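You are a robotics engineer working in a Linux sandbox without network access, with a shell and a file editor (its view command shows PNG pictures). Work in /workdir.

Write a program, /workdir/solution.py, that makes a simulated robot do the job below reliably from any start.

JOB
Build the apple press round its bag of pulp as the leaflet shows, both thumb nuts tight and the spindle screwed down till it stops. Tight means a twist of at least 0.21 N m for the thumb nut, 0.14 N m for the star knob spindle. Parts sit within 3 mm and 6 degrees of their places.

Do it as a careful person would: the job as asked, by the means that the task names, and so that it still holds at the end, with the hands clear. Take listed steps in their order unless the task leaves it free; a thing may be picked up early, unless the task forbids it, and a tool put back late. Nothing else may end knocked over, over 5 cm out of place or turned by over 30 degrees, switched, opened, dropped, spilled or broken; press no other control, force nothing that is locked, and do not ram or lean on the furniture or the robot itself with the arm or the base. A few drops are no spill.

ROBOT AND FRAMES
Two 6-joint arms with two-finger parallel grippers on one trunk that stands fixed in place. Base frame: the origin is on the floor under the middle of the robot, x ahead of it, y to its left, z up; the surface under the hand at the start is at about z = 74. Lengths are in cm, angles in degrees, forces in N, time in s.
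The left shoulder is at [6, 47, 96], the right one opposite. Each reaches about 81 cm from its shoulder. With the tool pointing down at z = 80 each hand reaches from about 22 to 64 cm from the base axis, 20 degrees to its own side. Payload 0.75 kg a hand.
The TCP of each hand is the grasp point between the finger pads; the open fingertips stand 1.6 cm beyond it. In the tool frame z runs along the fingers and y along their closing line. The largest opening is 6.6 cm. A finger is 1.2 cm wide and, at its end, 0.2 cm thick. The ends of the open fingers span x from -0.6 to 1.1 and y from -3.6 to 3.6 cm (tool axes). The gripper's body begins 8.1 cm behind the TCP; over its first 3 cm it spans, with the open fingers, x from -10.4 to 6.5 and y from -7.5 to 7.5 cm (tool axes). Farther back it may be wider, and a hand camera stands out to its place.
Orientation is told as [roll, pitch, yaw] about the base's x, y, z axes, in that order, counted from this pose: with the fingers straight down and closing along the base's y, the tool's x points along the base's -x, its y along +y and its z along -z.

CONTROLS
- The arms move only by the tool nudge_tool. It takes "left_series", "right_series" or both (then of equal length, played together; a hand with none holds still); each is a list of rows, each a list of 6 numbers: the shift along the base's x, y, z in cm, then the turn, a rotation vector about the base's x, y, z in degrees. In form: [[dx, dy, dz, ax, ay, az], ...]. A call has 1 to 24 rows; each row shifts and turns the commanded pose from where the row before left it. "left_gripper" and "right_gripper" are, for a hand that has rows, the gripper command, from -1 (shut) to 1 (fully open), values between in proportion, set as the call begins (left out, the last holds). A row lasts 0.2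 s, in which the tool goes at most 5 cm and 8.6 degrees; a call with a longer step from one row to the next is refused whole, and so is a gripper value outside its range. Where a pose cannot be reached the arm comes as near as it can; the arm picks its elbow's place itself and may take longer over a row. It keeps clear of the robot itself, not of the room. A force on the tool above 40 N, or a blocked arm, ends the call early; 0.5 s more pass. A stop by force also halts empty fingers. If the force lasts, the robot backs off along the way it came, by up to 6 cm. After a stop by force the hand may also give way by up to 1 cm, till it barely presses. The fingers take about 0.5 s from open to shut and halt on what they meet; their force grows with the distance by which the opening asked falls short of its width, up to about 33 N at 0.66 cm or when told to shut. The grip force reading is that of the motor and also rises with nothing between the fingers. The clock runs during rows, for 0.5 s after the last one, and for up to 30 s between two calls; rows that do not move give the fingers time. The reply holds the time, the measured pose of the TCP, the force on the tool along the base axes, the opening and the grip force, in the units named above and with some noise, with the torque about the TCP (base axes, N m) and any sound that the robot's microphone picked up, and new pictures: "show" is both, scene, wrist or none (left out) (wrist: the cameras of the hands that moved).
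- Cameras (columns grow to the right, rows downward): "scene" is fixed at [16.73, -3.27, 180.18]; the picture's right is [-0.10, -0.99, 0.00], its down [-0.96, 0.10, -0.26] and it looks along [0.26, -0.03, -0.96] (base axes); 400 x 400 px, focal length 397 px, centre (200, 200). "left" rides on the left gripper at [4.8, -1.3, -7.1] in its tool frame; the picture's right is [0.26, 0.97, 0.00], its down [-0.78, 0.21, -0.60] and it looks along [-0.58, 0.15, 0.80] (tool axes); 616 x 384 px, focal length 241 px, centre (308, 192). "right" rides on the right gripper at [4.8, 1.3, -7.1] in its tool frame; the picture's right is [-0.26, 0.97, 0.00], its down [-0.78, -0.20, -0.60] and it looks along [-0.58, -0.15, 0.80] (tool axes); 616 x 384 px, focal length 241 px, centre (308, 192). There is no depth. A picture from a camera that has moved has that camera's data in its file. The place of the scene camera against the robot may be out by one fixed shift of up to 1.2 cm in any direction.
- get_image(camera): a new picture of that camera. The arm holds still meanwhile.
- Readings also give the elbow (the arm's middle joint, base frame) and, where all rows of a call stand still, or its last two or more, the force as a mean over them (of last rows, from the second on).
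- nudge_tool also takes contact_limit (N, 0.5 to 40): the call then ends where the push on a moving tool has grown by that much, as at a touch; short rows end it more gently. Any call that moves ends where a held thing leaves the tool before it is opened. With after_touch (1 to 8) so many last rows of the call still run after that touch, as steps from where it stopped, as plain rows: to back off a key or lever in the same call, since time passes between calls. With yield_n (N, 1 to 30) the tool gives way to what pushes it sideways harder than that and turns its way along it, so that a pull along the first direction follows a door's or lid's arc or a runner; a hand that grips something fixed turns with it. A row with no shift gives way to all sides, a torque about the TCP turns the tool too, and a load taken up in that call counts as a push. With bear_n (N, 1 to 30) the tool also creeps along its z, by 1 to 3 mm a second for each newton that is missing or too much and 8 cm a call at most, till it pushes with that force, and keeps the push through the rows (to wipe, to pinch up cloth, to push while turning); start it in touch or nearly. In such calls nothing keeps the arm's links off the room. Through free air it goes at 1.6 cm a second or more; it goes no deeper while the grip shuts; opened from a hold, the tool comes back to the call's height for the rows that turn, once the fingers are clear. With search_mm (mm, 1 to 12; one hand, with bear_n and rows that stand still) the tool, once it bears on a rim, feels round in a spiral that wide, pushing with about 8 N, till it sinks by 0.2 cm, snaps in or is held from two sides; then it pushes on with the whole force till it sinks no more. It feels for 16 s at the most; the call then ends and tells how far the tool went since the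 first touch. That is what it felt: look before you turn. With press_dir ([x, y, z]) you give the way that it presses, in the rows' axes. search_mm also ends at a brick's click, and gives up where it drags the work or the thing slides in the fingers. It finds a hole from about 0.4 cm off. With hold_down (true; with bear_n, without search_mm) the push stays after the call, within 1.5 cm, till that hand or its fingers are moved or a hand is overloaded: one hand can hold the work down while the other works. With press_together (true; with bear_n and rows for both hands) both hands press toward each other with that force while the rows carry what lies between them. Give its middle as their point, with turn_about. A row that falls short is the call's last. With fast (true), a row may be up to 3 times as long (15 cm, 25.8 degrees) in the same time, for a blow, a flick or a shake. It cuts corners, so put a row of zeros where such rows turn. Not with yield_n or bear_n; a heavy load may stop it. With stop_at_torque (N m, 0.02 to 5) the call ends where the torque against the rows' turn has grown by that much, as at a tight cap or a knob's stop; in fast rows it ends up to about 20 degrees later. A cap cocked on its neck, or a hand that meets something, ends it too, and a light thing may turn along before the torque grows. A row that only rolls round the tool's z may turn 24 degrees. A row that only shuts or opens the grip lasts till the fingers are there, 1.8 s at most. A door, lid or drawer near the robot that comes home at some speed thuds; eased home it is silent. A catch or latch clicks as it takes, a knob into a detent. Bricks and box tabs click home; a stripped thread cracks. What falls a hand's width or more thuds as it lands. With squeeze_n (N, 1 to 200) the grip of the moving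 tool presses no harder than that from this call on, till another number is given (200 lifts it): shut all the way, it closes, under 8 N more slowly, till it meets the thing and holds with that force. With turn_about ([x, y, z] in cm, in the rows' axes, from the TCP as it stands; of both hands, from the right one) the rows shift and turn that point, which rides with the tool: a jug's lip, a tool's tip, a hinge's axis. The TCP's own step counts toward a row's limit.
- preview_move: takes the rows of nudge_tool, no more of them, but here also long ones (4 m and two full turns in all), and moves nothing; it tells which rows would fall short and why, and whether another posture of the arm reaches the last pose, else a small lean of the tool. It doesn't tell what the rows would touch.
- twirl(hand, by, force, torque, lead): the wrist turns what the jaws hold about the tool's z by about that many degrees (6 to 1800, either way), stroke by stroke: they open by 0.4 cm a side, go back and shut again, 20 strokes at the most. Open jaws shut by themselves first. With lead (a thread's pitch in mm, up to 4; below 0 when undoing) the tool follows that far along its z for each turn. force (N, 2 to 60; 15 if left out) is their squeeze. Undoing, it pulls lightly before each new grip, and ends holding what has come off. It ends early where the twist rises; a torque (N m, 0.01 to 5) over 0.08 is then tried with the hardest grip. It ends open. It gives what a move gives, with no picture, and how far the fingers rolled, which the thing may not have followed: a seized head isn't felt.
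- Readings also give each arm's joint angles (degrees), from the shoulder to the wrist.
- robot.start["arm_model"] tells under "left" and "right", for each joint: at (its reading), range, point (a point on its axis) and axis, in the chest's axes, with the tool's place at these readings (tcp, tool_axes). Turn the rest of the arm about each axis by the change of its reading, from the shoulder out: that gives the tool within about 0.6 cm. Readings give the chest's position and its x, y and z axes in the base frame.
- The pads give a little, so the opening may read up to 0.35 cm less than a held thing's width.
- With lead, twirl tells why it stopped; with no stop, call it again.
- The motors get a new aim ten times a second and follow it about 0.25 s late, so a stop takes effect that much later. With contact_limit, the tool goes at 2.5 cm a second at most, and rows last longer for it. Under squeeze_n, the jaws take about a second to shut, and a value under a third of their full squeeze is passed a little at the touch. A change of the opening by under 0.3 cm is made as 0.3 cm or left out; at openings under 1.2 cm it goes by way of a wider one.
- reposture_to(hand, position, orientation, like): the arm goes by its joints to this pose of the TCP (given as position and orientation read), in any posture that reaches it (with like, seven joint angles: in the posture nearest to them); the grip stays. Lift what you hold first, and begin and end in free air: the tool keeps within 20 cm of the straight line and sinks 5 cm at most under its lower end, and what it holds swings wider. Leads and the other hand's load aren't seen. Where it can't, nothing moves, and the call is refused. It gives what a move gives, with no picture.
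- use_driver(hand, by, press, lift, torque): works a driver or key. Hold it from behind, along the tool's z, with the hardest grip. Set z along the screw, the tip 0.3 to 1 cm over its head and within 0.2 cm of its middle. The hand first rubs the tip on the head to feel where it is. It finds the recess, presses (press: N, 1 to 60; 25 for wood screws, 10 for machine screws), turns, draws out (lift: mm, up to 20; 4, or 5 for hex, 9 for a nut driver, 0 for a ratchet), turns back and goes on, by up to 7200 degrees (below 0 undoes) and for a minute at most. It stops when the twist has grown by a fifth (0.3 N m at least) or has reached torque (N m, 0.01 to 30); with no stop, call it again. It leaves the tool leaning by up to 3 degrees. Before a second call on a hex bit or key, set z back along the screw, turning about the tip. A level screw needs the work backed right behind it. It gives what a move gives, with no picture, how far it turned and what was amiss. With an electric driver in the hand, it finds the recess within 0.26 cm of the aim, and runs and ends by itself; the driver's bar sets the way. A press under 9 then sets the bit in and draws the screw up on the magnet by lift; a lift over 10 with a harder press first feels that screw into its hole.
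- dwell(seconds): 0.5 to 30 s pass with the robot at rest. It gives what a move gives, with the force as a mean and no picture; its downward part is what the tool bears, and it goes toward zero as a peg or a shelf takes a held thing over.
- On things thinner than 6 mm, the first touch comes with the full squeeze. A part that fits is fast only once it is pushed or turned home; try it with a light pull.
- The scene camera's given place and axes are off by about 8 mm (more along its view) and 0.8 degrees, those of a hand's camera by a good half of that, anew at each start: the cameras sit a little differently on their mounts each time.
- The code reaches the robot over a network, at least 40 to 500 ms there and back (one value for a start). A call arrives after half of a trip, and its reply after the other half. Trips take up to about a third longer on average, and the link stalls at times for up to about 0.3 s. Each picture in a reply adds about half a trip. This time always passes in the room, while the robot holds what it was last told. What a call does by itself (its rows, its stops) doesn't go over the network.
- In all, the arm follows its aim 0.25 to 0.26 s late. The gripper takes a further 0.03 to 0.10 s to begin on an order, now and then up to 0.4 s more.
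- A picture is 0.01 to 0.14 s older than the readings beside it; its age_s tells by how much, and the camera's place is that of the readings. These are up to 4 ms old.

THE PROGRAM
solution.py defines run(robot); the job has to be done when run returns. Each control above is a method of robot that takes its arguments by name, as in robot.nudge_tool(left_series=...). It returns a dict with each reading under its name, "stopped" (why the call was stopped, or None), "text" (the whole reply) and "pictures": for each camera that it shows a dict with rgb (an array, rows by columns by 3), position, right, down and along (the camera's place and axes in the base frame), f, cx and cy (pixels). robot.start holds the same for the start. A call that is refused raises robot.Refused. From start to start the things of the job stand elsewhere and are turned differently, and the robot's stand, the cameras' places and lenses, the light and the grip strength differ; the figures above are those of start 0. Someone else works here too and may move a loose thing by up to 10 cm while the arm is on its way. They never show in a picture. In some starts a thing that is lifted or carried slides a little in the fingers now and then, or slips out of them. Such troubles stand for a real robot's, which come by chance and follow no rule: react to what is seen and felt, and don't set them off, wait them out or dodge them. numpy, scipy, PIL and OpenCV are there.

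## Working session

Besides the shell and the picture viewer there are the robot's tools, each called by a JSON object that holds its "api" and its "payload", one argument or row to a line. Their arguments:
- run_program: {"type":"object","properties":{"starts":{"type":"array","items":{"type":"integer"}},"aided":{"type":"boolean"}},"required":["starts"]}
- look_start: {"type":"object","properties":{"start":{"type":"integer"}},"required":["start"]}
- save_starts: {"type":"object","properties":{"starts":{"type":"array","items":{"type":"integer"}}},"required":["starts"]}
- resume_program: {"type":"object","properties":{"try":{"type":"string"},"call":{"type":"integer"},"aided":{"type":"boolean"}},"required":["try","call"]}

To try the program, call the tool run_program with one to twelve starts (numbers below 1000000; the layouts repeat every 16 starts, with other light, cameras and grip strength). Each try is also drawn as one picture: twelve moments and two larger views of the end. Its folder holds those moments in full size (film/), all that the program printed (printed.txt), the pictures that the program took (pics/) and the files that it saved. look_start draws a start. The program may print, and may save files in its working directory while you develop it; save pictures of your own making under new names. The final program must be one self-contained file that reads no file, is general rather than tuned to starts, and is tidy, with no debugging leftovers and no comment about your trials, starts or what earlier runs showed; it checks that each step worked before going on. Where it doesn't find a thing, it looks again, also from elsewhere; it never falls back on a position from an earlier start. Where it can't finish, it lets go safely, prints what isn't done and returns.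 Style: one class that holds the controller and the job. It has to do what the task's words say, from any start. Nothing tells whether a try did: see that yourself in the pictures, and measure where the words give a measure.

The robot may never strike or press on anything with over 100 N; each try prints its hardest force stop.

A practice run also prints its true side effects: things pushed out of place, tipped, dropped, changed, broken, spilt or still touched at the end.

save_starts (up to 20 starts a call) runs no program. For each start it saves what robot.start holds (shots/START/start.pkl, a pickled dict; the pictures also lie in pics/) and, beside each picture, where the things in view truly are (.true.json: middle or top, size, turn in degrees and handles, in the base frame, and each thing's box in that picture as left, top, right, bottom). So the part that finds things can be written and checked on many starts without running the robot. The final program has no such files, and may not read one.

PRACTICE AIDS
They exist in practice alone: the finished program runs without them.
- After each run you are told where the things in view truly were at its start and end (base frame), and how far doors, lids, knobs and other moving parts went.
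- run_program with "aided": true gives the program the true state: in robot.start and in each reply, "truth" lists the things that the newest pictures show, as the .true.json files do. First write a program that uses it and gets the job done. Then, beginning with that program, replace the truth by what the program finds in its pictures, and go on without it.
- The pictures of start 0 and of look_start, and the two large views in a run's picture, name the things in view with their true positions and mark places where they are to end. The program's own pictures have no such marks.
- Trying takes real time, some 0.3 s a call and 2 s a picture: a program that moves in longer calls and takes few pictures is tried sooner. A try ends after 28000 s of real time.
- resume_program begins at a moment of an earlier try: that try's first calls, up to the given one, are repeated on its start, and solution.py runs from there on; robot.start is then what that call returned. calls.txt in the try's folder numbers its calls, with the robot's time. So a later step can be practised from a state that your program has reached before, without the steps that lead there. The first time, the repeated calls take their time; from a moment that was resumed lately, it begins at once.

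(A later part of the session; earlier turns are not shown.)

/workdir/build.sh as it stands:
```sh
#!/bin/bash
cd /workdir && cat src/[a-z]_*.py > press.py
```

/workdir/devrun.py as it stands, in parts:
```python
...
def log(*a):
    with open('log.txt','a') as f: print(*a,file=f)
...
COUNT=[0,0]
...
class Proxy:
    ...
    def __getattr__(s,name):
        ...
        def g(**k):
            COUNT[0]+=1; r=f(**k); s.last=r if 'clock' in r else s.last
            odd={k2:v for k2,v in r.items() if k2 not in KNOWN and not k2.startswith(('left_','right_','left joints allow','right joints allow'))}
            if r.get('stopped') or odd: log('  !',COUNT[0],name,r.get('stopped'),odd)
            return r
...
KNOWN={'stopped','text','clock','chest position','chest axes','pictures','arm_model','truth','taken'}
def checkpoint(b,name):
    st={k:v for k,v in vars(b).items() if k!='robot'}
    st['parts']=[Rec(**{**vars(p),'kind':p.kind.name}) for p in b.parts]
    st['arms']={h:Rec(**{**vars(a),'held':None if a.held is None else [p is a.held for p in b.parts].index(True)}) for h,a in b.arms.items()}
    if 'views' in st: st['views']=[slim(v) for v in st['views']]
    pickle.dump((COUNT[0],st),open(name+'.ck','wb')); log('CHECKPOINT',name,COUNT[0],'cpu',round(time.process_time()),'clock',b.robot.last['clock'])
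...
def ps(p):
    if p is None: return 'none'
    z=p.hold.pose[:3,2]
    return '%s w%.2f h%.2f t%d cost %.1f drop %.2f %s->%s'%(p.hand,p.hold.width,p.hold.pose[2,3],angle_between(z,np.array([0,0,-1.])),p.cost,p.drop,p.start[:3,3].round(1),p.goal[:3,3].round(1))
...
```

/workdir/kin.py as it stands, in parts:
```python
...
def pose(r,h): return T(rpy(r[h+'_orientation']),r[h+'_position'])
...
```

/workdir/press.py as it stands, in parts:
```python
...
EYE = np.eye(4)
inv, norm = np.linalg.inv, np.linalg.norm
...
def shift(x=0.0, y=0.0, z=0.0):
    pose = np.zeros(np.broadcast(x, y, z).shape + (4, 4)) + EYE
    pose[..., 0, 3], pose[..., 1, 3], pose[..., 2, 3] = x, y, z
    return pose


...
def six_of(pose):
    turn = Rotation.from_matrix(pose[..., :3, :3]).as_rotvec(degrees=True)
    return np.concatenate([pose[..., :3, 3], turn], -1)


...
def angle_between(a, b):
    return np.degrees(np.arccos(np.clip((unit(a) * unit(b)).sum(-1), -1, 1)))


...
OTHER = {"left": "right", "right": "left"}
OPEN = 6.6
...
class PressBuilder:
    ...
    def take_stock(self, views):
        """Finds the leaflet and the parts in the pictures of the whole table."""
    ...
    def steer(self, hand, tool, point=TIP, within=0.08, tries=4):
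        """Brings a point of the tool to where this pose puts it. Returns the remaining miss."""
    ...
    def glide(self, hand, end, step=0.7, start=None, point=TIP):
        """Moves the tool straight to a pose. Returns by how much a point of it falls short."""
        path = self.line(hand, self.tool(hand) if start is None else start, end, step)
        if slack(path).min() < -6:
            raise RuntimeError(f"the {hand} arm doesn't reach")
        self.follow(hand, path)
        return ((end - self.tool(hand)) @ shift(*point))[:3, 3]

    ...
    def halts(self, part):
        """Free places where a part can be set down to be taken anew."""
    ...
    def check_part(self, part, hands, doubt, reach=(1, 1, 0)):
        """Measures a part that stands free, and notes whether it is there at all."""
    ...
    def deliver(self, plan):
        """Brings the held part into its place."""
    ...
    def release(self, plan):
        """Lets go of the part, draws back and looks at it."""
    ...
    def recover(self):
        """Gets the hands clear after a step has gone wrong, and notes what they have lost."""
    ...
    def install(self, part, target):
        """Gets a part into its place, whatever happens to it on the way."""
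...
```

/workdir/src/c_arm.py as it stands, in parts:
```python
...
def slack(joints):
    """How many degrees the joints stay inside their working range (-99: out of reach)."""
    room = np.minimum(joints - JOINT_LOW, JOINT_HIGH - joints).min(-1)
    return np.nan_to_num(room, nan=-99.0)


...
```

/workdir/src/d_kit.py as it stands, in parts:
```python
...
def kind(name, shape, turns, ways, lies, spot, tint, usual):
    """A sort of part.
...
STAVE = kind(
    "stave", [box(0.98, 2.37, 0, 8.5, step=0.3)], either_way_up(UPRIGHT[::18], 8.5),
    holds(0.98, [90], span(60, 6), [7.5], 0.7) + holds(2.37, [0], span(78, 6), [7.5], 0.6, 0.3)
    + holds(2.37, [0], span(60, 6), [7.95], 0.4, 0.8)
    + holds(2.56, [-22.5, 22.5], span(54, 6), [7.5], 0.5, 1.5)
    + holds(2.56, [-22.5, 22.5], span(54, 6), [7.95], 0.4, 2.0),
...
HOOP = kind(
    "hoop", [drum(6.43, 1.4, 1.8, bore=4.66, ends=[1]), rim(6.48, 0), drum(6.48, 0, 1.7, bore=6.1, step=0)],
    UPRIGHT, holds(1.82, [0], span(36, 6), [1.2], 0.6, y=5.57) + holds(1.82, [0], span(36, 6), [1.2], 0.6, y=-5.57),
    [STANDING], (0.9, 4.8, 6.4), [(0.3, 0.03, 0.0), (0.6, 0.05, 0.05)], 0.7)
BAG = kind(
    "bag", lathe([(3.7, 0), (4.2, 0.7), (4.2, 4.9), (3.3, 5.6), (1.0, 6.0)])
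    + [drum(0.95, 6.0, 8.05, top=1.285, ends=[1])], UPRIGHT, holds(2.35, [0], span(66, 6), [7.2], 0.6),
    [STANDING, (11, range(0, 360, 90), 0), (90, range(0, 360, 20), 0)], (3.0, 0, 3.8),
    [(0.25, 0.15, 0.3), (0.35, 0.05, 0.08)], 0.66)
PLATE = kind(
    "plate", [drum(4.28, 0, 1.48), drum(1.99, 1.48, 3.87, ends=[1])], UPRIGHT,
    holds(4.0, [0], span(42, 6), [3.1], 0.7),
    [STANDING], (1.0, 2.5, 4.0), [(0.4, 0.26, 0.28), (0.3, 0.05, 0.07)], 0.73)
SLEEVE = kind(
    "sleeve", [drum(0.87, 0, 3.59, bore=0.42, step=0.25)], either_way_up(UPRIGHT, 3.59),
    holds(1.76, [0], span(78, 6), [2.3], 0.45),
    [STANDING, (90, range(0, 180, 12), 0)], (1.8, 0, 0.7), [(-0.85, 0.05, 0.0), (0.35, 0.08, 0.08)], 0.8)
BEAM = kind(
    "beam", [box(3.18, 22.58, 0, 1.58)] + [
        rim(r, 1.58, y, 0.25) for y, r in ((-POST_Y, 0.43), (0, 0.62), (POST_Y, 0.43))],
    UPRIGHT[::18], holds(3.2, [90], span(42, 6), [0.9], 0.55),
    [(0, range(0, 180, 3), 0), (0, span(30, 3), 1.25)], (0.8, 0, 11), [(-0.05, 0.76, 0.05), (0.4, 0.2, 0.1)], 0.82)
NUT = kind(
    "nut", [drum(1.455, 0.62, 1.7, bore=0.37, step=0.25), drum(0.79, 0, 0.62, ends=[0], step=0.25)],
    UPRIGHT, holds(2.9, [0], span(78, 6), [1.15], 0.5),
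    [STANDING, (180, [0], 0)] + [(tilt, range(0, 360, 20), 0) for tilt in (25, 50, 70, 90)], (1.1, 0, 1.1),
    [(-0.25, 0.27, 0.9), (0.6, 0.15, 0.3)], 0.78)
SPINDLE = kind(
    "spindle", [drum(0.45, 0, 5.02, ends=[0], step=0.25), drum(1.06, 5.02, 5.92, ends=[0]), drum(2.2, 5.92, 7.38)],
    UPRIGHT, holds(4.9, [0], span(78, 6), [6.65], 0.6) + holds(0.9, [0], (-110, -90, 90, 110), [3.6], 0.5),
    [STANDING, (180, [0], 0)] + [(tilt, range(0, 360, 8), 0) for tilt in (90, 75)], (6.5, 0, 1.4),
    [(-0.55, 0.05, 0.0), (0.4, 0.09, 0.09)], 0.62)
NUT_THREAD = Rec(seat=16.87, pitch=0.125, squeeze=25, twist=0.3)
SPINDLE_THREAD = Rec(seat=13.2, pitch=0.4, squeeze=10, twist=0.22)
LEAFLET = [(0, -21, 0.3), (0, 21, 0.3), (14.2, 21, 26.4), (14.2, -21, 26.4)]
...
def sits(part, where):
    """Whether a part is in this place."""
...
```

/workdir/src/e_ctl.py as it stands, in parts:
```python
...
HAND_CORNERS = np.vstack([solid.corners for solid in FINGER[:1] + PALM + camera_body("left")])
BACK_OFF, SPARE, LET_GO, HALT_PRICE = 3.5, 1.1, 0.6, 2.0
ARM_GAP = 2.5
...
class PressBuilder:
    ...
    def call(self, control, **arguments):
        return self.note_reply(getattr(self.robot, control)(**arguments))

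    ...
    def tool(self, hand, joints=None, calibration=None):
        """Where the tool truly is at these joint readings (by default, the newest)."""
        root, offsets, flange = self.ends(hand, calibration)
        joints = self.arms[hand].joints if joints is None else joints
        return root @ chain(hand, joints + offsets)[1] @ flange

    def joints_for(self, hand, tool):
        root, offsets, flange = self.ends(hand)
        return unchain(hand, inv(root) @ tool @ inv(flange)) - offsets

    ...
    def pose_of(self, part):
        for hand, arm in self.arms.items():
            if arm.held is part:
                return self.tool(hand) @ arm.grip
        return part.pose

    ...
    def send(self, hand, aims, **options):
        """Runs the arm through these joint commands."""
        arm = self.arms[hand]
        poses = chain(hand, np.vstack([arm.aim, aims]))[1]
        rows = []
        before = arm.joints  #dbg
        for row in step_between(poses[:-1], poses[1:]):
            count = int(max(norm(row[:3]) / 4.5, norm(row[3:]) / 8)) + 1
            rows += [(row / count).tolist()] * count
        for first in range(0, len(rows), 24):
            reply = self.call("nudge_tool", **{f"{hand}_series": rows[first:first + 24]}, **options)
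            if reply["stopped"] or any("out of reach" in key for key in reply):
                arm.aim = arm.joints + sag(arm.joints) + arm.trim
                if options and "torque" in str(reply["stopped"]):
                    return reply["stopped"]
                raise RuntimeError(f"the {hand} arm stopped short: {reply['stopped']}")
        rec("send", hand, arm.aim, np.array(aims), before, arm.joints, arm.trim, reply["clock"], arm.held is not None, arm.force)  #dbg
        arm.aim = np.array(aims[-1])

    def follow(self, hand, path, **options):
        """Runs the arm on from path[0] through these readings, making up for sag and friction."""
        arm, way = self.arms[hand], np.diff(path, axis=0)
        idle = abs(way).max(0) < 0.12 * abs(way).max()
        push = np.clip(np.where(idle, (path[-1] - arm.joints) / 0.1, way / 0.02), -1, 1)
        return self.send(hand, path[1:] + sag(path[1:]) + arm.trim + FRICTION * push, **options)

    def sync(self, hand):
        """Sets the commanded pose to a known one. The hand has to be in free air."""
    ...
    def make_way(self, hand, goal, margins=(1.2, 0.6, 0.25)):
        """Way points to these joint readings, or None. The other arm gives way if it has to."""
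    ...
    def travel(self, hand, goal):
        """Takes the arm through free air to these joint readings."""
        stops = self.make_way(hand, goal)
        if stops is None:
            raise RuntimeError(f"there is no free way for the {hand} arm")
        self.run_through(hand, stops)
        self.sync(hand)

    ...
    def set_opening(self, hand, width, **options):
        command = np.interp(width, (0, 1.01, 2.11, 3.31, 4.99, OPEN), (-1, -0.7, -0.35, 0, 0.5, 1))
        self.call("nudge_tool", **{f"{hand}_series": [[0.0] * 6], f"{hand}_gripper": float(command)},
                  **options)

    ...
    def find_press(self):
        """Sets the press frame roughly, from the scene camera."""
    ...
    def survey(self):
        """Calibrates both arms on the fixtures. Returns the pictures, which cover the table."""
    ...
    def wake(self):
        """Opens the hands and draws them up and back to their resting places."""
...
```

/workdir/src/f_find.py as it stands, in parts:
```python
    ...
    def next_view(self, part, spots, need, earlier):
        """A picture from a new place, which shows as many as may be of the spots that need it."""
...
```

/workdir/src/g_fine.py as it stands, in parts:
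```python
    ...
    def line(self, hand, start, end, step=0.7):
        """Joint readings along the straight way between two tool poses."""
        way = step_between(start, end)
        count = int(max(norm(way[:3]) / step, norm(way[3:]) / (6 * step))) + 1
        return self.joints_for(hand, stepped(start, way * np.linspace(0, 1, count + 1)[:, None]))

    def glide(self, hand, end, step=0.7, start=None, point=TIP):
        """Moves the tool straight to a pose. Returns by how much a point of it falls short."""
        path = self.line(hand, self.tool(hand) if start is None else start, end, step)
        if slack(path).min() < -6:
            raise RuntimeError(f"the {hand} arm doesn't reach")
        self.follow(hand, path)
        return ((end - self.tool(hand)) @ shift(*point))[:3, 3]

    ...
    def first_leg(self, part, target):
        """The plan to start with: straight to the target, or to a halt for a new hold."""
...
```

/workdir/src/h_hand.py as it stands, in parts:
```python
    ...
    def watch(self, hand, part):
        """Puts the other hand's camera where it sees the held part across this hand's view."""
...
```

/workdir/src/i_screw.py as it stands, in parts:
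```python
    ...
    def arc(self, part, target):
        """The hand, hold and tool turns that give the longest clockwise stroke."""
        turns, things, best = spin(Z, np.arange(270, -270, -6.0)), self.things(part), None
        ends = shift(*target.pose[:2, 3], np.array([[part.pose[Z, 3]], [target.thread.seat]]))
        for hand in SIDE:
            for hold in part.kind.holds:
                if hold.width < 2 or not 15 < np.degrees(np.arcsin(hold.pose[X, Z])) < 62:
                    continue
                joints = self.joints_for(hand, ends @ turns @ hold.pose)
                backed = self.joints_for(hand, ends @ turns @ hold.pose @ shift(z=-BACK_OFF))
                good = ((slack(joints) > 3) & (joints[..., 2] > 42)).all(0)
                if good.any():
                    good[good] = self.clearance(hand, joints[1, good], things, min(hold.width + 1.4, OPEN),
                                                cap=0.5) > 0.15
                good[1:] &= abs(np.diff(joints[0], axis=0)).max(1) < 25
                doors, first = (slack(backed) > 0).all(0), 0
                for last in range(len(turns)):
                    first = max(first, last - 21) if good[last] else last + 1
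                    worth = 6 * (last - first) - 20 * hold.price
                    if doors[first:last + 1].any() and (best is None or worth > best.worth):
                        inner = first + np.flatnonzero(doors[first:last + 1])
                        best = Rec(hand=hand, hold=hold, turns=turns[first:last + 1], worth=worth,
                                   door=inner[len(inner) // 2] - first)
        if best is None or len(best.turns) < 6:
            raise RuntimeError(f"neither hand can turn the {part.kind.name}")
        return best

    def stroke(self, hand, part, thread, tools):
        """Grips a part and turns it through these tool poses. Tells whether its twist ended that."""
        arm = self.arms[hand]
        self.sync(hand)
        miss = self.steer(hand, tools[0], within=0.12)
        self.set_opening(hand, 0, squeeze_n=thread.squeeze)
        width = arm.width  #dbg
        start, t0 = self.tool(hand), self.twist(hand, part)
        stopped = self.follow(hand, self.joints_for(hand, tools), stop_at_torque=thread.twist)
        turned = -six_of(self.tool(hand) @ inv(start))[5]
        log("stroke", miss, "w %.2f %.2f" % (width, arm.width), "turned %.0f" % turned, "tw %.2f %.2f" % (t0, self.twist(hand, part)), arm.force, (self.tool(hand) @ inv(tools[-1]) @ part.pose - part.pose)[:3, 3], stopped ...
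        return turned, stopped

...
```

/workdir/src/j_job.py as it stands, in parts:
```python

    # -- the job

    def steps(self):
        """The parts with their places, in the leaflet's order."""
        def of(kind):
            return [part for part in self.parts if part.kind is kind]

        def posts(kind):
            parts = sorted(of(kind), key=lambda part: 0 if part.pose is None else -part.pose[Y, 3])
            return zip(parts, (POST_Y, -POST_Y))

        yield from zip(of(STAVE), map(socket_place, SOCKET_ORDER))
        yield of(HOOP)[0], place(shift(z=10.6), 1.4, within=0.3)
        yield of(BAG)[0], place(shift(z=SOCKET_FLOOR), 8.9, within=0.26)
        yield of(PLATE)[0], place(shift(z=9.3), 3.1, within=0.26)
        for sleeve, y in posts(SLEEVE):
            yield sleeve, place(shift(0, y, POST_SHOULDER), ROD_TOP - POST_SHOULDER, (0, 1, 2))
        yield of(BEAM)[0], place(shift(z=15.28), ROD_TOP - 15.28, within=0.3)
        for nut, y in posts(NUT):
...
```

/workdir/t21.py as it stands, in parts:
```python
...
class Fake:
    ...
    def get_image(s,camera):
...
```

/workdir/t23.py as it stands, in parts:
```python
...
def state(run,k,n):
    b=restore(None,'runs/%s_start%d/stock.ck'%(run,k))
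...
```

```bash
cd /workdir; grep -h "  ! " runs/035_start*/log.txt | grep -v "torque grew" | cut -c1-260 | head; cat st.py; cat runs/035_start1/printed.txt | head -30
```

```text
  ! 1290 nudge_tool stopped in row 19 (right hand): the held thing left the tool; the commanded pose is now the measured one {'stopped in row 19 (right hand)': 'the held thing left the tool; the commanded pose is now the measured one'}
  ! 511 nudge_tool stopped in row 8 (right hand): the held thing left the tool; the commanded pose is now the measured one {'stopped in row 8 (right hand)': 'the held thing left the tool; the commanded pose is now the measured one'}
import sys,glob,re
for d in sorted(glob.glob('runs/%s_start*'%sys.argv[1]),key=lambda s:int(s.split('start')[1])):
    out=[]
    for l in open(d+'/log.txt'):
        w=l.split()
        if not w: continue
        if w[0]=='STEP': out.append(' %s:'%w[1])
        elif w[0]=='MOVE': out.append(w[2][0].upper()+w[5][1:])
        elif w[0]=='enter': out.append('.')
        elif w[0]=='seat': out.append('s')
        elif w[0]=='TROUBLE':
            if not out[-1].endswith('!!!'): out[-1]+='!'
        elif w[0]=='identify' and out: out.append('?')
        elif w[0]=='END': out.append(' END')
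    print(d.split('start')[1],''.join(out))
the stave doesn't go in; trying again
the stave doesn't go in; trying again
the stave doesn't go in; trying again
the stave has slid in the fingers; trying again
the stave doesn't go in; trying again
there is no place left to look from; trying again
there is no place left to look from; trying again
there is no place left to look from; trying again
there is no place left to look from; trying again
there is no place left to look from; trying again
there is no place left to look from; trying again
there is no place left to look from; trying again
there is no place left to look from; trying again
there is no place left to look from; trying again
there is no place left to look from; trying again
there is no place left to look from; trying again
```

```bash
cd /workdir; python - <<'E'
def sub(f,a,b):
    s=open(f).read(); assert s.count(a)==1,(f,a,s.count(a)); open(f,'w').write(s.replace(a,b))
sub('src/e_ctl.py','''                if options and "torque" in str(reply["stopped"]):
                    return reply["stopped"]
''','''                if options and any(cause in str(reply["stopped"]) for cause in ("torque", "left the tool")):
                    return "torque" in reply["stopped"]
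''')
s=open('src/i_screw.py').read()
a=s.index('    def stroke(')
s=s[:a]+'''    def stroke(self, hand, part, thread, tools, width):
        """Grips a part and turns it through these tool poses. Tells whether its twist ended that."""
        arm = self.arms[hand]
        self.sync(hand)
        miss = self.steer(hand, tools[0], within=0.12)
        self.set_opening(hand, 0, squeeze_n=thread.squeeze)
        gripped, start, stiff = arm.width > 0.75 * width, self.tool(hand), False
        w0, t0 = arm.width, twist(self, hand, part)  #dbg
        if gripped:
            stiff = self.follow(hand, self.joints_for(hand, tools), stop_at_torque=thread.twist)
        turned = -six_of(self.tool(hand) @ inv(start))[5]
        log("stroke", miss, "w %.2f %.2f" % (w0, arm.width), "turned %.0f" % turned, "tw %.2f %.2f" % (t0, twist(self, hand, part)), arm.force, stiff)  #dbg
        self.set_opening(hand, min(width + WIDE_SPARE, OPEN), squeeze_n=200)
        if not gripped:
            raise RuntimeError(f"the fingers have missed the {part.kind.name}")
        truth(self, hand, part)  #dbg
        sunk = min(thread.pitch * turned / 360, max(part.pose[Z, 3] - thread.seat, 0))
        part.pose = shift(z=-sunk) @ part.pose
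        return stiff

    def screw(self, part, target):
        """Screws a part down that stands on its thread, stroke by stroke, till it is tight."""
        thread, arc = target.thread, self.arc(part, target)
        hand, firm = arc.hand, 0
        log("ARC", hand, len(arc.turns) * 6 - 6, arc.door, angle_between(arc.hold.pose[:3, 2], -EYE[2, :3]))  #dbg

        def tools():
            return shift(*target.pose[:2, 3], part.pose[Z, 3]) @ arc.turns @ arc.hold.pose

        def swing(last):
            now = abs(six_of(tools() @ inv(self.tool(hand)))[:, 5]).argmin()
            if now != last:
                self.follow(hand, self.joints_for(hand, tools()[np.linspace(now, last, abs(last - now) + 1, dtype=int)]))

        self.travel(OTHER[hand], REST)
        self.set_opening(hand, min(arc.hold.width + WIDE_SPARE, OPEN))
        self.travel(hand, self.joints_for(hand, tools()[arc.door] @ shift(z=-BACK_OFF)))
        self.steer(hand, tools()[arc.door] @ shift(z=-2.5), within=0.12)
        self.glide(hand, tools()[arc.door])
        for count in range(90):
            if count % 3 == 0 or firm:
                self.check_part(part, [hand], (0.03, 0.03, 0.2, 0.5, 0.5, 0.1), (0, 0, 0.6))
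                log("Z", count, part.pose[:3, 3])  #dbg
                if not sits(part, target):
                    raise RuntimeError(f"the {part.kind.name} isn't on its thread")
            swing(0)
            stiff = self.stroke(hand, part, thread, tools(), arc.hold.width)
            firm = firm + 1 if stiff and part.pose[Z, 3] < thread.seat + thread.play else 0
            if firm > 1:
                break
        self.sync(hand)
        swing(arc.door)
        self.glide(hand, tools()[arc.door] @ shift(z=-BACK_OFF))
        if firm < 2:
            raise LookupError(f"the {part.kind.name} doesn't get tight")
'''
s=s.replace('min(hold.width + 1.4, OPEN)','min(hold.width + WIDE_SPARE, OPEN)')
open('src/i_screw.py','w').write(s)
sub('src/e_ctl.py','BACK_OFF, SPARE, LET_GO, HALT_PRICE = 3.5, 1.1, 0.6, 2.0','BACK_OFF, SPARE, WIDE_SPARE, LET_GO, HALT_PRICE = 3.5, 1.1, 1.4, 0.6, 2.0')
sub('src/d_kit.py','NUT_THREAD = Rec(seat=16.87, pitch=0.125, squeeze=25, twist=0.3)','NUT_THREAD = Rec(seat=16.87, play=0.3, pitch=0.125, squeeze=200, twist=0.3)')
sub('src/d_kit.py','SPINDLE_THREAD = Rec(seat=13.2, pitch=0.4, squeeze=10, twist=0.22)','SPINDLE_THREAD = Rec(seat=11.9, play=1.7, pitch=0.3, squeeze=15, twist=0.22)')
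s=open('src/j_job.py').read()
s+='''
    def put_down(self, hand):
        """Sets a held part down in a free place, or else lowers it till it touches, and lets go."""
        part = self.arms[hand].held
        for halt in self.halts(part):
            try:
                plan = self.plan(part, None, halt)
                if plan:
                    self.deliver(plan)
                    return self.release(plan)
            except (RuntimeError, self.robot.Refused):
                self.recover()
            if self.arms[hand].held is None:
                return
        self.call("nudge_tool", **{f"{hand}_series": [[0, 0, -1.5, 0, 0, 0]] * 20}, contact_limit=12)
        part.pose, self.arms[hand].held = self.pose_of(part), None
        self.set_opening(hand, min(self.arms[hand].width + SPARE, OPEN))
        self.sync(hand)

    def park(self):
        """Gets both hands empty and clear of the work."""
        for hand, arm in self.arms.items():
            for _ in range(3):
                try:
                    if arm.held is not None:
                        self.put_down(hand)
                    self.travel(hand, REST)
                    break
                except (RuntimeError, self.robot.Refused):
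                    self.recover()

    def build(self):
        """Does the job, or as much of it as can be done."""
        done = 0
        try:
            self.wake()
            self.find_press()
            self.take_stock(self.survey())
            checkpoint(self, "stock")  #dbg
            for part, target in self.steps():
                log("STEP", done, part.kind.name)  #dbg
                self.install(part, target)
                checkpoint(self, "step%d" % done)  #dbg
                done += 1
            print("The press is built, the nuts are tight and the spindle is screwed down.")
        except (LookupError, RuntimeError, self.robot.Refused) as trouble:
            log("GIVE UP", trouble)  #dbg
            print(f"Stopped: {trouble}. Not done: {', '.join(kind.name for kind in ORDER[done:])}.")
        self.park()


def run(robot):
    PressBuilder(robot).build()
'''
open('src/j_job.py','w').write(s)
sub('src/d_kit.py','NUT_THREAD = ','ORDER = [STAVE] * 10 + [HOOP, BAG, PLATE, SLEEVE, SLEEVE, BEAM, NUT, NUT, SPINDLE]\nNUT_THREAD = ')
s=open('devrun.py').read()
s=s.replace("odd={k2:v for k2,v in r.items() if k2 not in KNOWN and not k2.startswith(('left_',","odd={k2:v for k2,v in r.items() if k2 not in KNOWN and not k2.startswith(('stopped in','left_',")
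s=s.replace("log('  !',COUNT[0],name,r.get('stopped'),odd)","log('  !',COUNT[0],name,str(r.get('stopped'))[:75],odd)")
s+='''
press.checkpoint=checkpoint
def twist(b,hand,part):
    arm=b.arms[hand]; return (arm.torque+np.cross((b.tool(hand)-part.pose)[:3,3],arm.force)/100)[2]
def truth(b,hand,part):
    if 'truth' not in b.robot.start: return
    if part.kind.name=='nut' and part.pose[2,3]>17.05: return
    r=b.robot.get_image(camera=hand); T=r.get('truth',[]); T=T['things'] if isinstance(T,dict) else T
    for t in T:
        if part.kind.name in t['name'] and abs((b.base@np.append(t['centre'],1))[1]-part.pose[1,3])<3: log('   TRUE',t['centre'],t.get('yaw'),t.get('tilt'),{k:v for k,v in t.items() if k not in ('name','centre','size','yaw','tilt','box','foot_top_z')})
press.twist=twist; press.truth=truth
'''
open('devrun.py','w').write(s)
E
cat > solution.py <<'E'
import sys; sys.path.insert(0,'/workdir')
from devrun import *
@guard
def run(robot):
    PressBuilder(Proxy(robot)).build()
E
cp solution.py dev_solution.py
./build.sh; export OMP_NUM_THREADS=1 OPENBLAS_NUM_THREADS=1; python -c "import devrun"; cat t23.py t24.py; python -m pyflakes press.py 2>&1 | grep -v "'log'\|'show'\|'rec'" | head
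```

```text
from devrun import *
press.log=lambda *a: None
def state(run,k,n):
    b=restore(None,'runs/%s_start%d/stock.ck'%(run,k))
    for i,(part,target) in enumerate(b.steps()):
        if i==n: return b,part,target
        part.pose=target.pose
if __name__=='__main__':
    b,part,target=state('035',9,5); plan=b.first_leg(part,target); print(ps(plan))
    arm=b.arms['left']; part.pose=plan.start; arm.joints=b.joints_for('left',shift(z=b.source_of(part).rise)@plan.start@plan.hold.pose); arm.held=part; arm.grip=inv(plan.hold.pose); arm.width=2.3
    goal=b.joints_for('left',b.carrying(plan,target.rise)); print(arm.joints,goal,slack(goal))
    th=b.things(part); print(b.clearance('left',np.array([arm.joints,goal]),th,load=b.load_of('left')))
    for nm,J in ('src',arm.joints),('goal',goal):
      print(nm,[(float(b.clearance('left',j,th,load=b.load_of('left'))[0].round(2)),int(slack(j))) for j in [b.joints_for('left',shift(z=z)@b.tool('left',J)) for z in (1,2,4,6,8,12)]])
    for m in 1.2,.6: t=time.time(); print(m,b.route('left',goal,m),time.time()-t)
    b,part,target=state('035',11,2); ob=b.things(part)
    for hand in SIDE:
        row=[]
        for h in STAVE.holds:
          for d in target.drops:
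            tools=shift(z=d)@target.pose@STAVE.turns@h.pose; c=b.reach_cost(hand,tools,np.full(len(tools),target.rise-d))
            for j in np.flatnonzero(np.isfinite(c)):
                c2=b.room_cost(hand,tools[j],h.width+LET_GO,target.rise-d,ob)
                row.append((round(c[j]+c2+h.price+d,1),h.width,d,int(angle_between(h.pose[:3,2],-EYE[2,:3])),int(j)))
        print(hand,len(row),[tuple(map(float,r)) for r in sorted(row)[:8]])
    print(b.fixed[-1].pose)
from t18 import *
def options(b,part,target,hand):
    ob=b.things(part); row=[]
    for h in STAVE.holds:
      for d in target.drops:
        tools=shift(z=d)@target.pose@STAVE.turns[:2]@h.pose; c=b.reach_cost(hand,tools,np.full(len(tools),target.rise-d))
        for j in np.flatnonzero(np.isfinite(c)):
            poses=[tools[j]@shift(z=-k) for k in (0,1.2,3.5)]+[shift(z=u)@tools[j] for u in np.arange(target.rise-d,0,-1.5)]
            J=b.joints_for(hand,np.array(poses)); w=h.width+LET_GO
            g=b.clearance(hand,J,ob,w,cap=.8).min()
            if g>-.3: row.append((round(c[j]+h.price+d+4*max(.8-g,0)**2,1),round(g,2),hand[0],h.width,d,int(angle_between(h.pose[:3,2],-EYE[2,:3])),int(J[0,2])))
    return row
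for k in map(int,sys.argv[1:]):
    b,part,target=setup(k,STAVE)
    for i,(part,target) in enumerate(b.steps()):
        if i>4: break
        r=sorted(options(b,part,target,'left')+options(b,part,target,'right'))
        print(k,i,len(r),' | '.join('%.1f g%.2f %s w%.1f d%.1f t%d q%d'%x for x in r[:4]),flush=True); part.pose=target.pose
python3.13: No module named pyflakes
```

```bash
cd /workdir; export OMP_NUM_THREADS=1 OPENBLAS_NUM_THREADS=1; cat > t25.py <<'E'
from t23 import *
b,part,target=state('035',11,2); t=time.time(); print(ps(b.first_leg(part,target)),time.time()-t)
for k in (1,4):
    b,part,target=state('035',k,18); t=time.time(); print(ps(b.first_leg(part,target)),time.time()-t)
    part.pose=target.pose; a=b.arc(part,target); print(a.hand,len(a.turns))
    # watch with a fake robot
    class R:
        def __getattr__(s,n): raise KeyError(n)
    b.robot=R(); b.arms['left'].held=part; b.arms['left'].grip=inv(a.hold.pose); b.arms['left'].joints=b.joints_for('left',part.pose@a.turns[10]@a.hold.pose)
    try: t=time.time(); b.watch('left',part)
    except KeyError as e: print('watch moves',e,time.time()-t)
    b.arms['left'].held=None
    spots=CELLS[::50]
    try: t=time.time(); b.next_view(part,spots,np.ones(len(spots)),[])
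    except KeyError as e: print('view moves',e,time.time()-t)
E
python t25.py
```

```text
left w2.37 h8.91 t48 cost 13.2 drop 0.40 [ 8.5 22.4  0.8]->[ 3.1 -4.3  3.5] 0.7162067890167236
right w4.90 h7.47 t48 cost 2.5 drop 0.00 [  7.2 -34.9   3. ]->[ 0.   0.  14.8] 0.0420069694519043
left 21
watch moves 'nudge_tool' 0.08276748657226562
view moves 'nudge_tool' 0.3414790630340576
right w4.90 h7.47 t48 cost 2.4 drop 0.00 [  8.4 -39.9   2.4]->[ 0.   0.  14.8] 0.023659229278564453
right 17Traceback (most recent call last):
  File "/workdir/t25.py", line 10, in <module>
    try: t=time.time(); b.watch('left',part)
                        ~~~~~~~^^^^^^^^^^^^^
  File "/workdir/press.py", line 1412, in watch
    if k == 0 or self.route(other, joints[k]):
                 ~~~~~~~~~~^^^^^^^^^^^^^^^^^^
  File "/workdir/press.py", line 863, in route
    if clear(*ends):
       ~~~~~^^^^^^^
  File "/workdir/press.py", line 857, in clear
    path = self.sweep(hand, start, end, 1.5)
  File "/workdir/press.py", line 839, in sweep
    count = int(norm(lengths) / step) + 1
            ~~~^^^^^^^^^^^^^^^^^^^^^^
ValueError: cannot convert float NaN to integer
```

```bash
cd /workdir; python - <<'E'
def sub(f,a,b):
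    s=open(f).read(); assert s.count(a)==1,(f,a,s.count(a)); open(f,'w').write(s.replace(a,b))
sub('src/g_fine.py','''        path = self.line(hand, self.tool(hand) if start is None else start, end, step)
        if slack(path).min() < -6:
            raise RuntimeError(f"the {hand} arm doesn't reach")
        self.follow(hand, path)
''','''        self.follow(hand, self.line(hand, self.tool(hand) if start is None else start, end, step))
''')
sub('src/e_ctl.py','''        arm, way = self.arms[hand], np.diff(path, axis=0)
''','''        arm, way = self.arms[hand], np.diff(path, axis=0)
        if slack(path[-1]) < -6 or np.isnan(path).any():
            raise RuntimeError(f"the {hand} arm doesn't reach")
''')
sub('src/e_ctl.py','''        stops = self.make_way(hand, goal)
        if stops is None:''','''        stops = self.make_way(hand, goal) if slack(goal) > -6 else None
        if stops is None:''')
E
./build.sh; python -c "import devrun"
```

```text
(no output)
```

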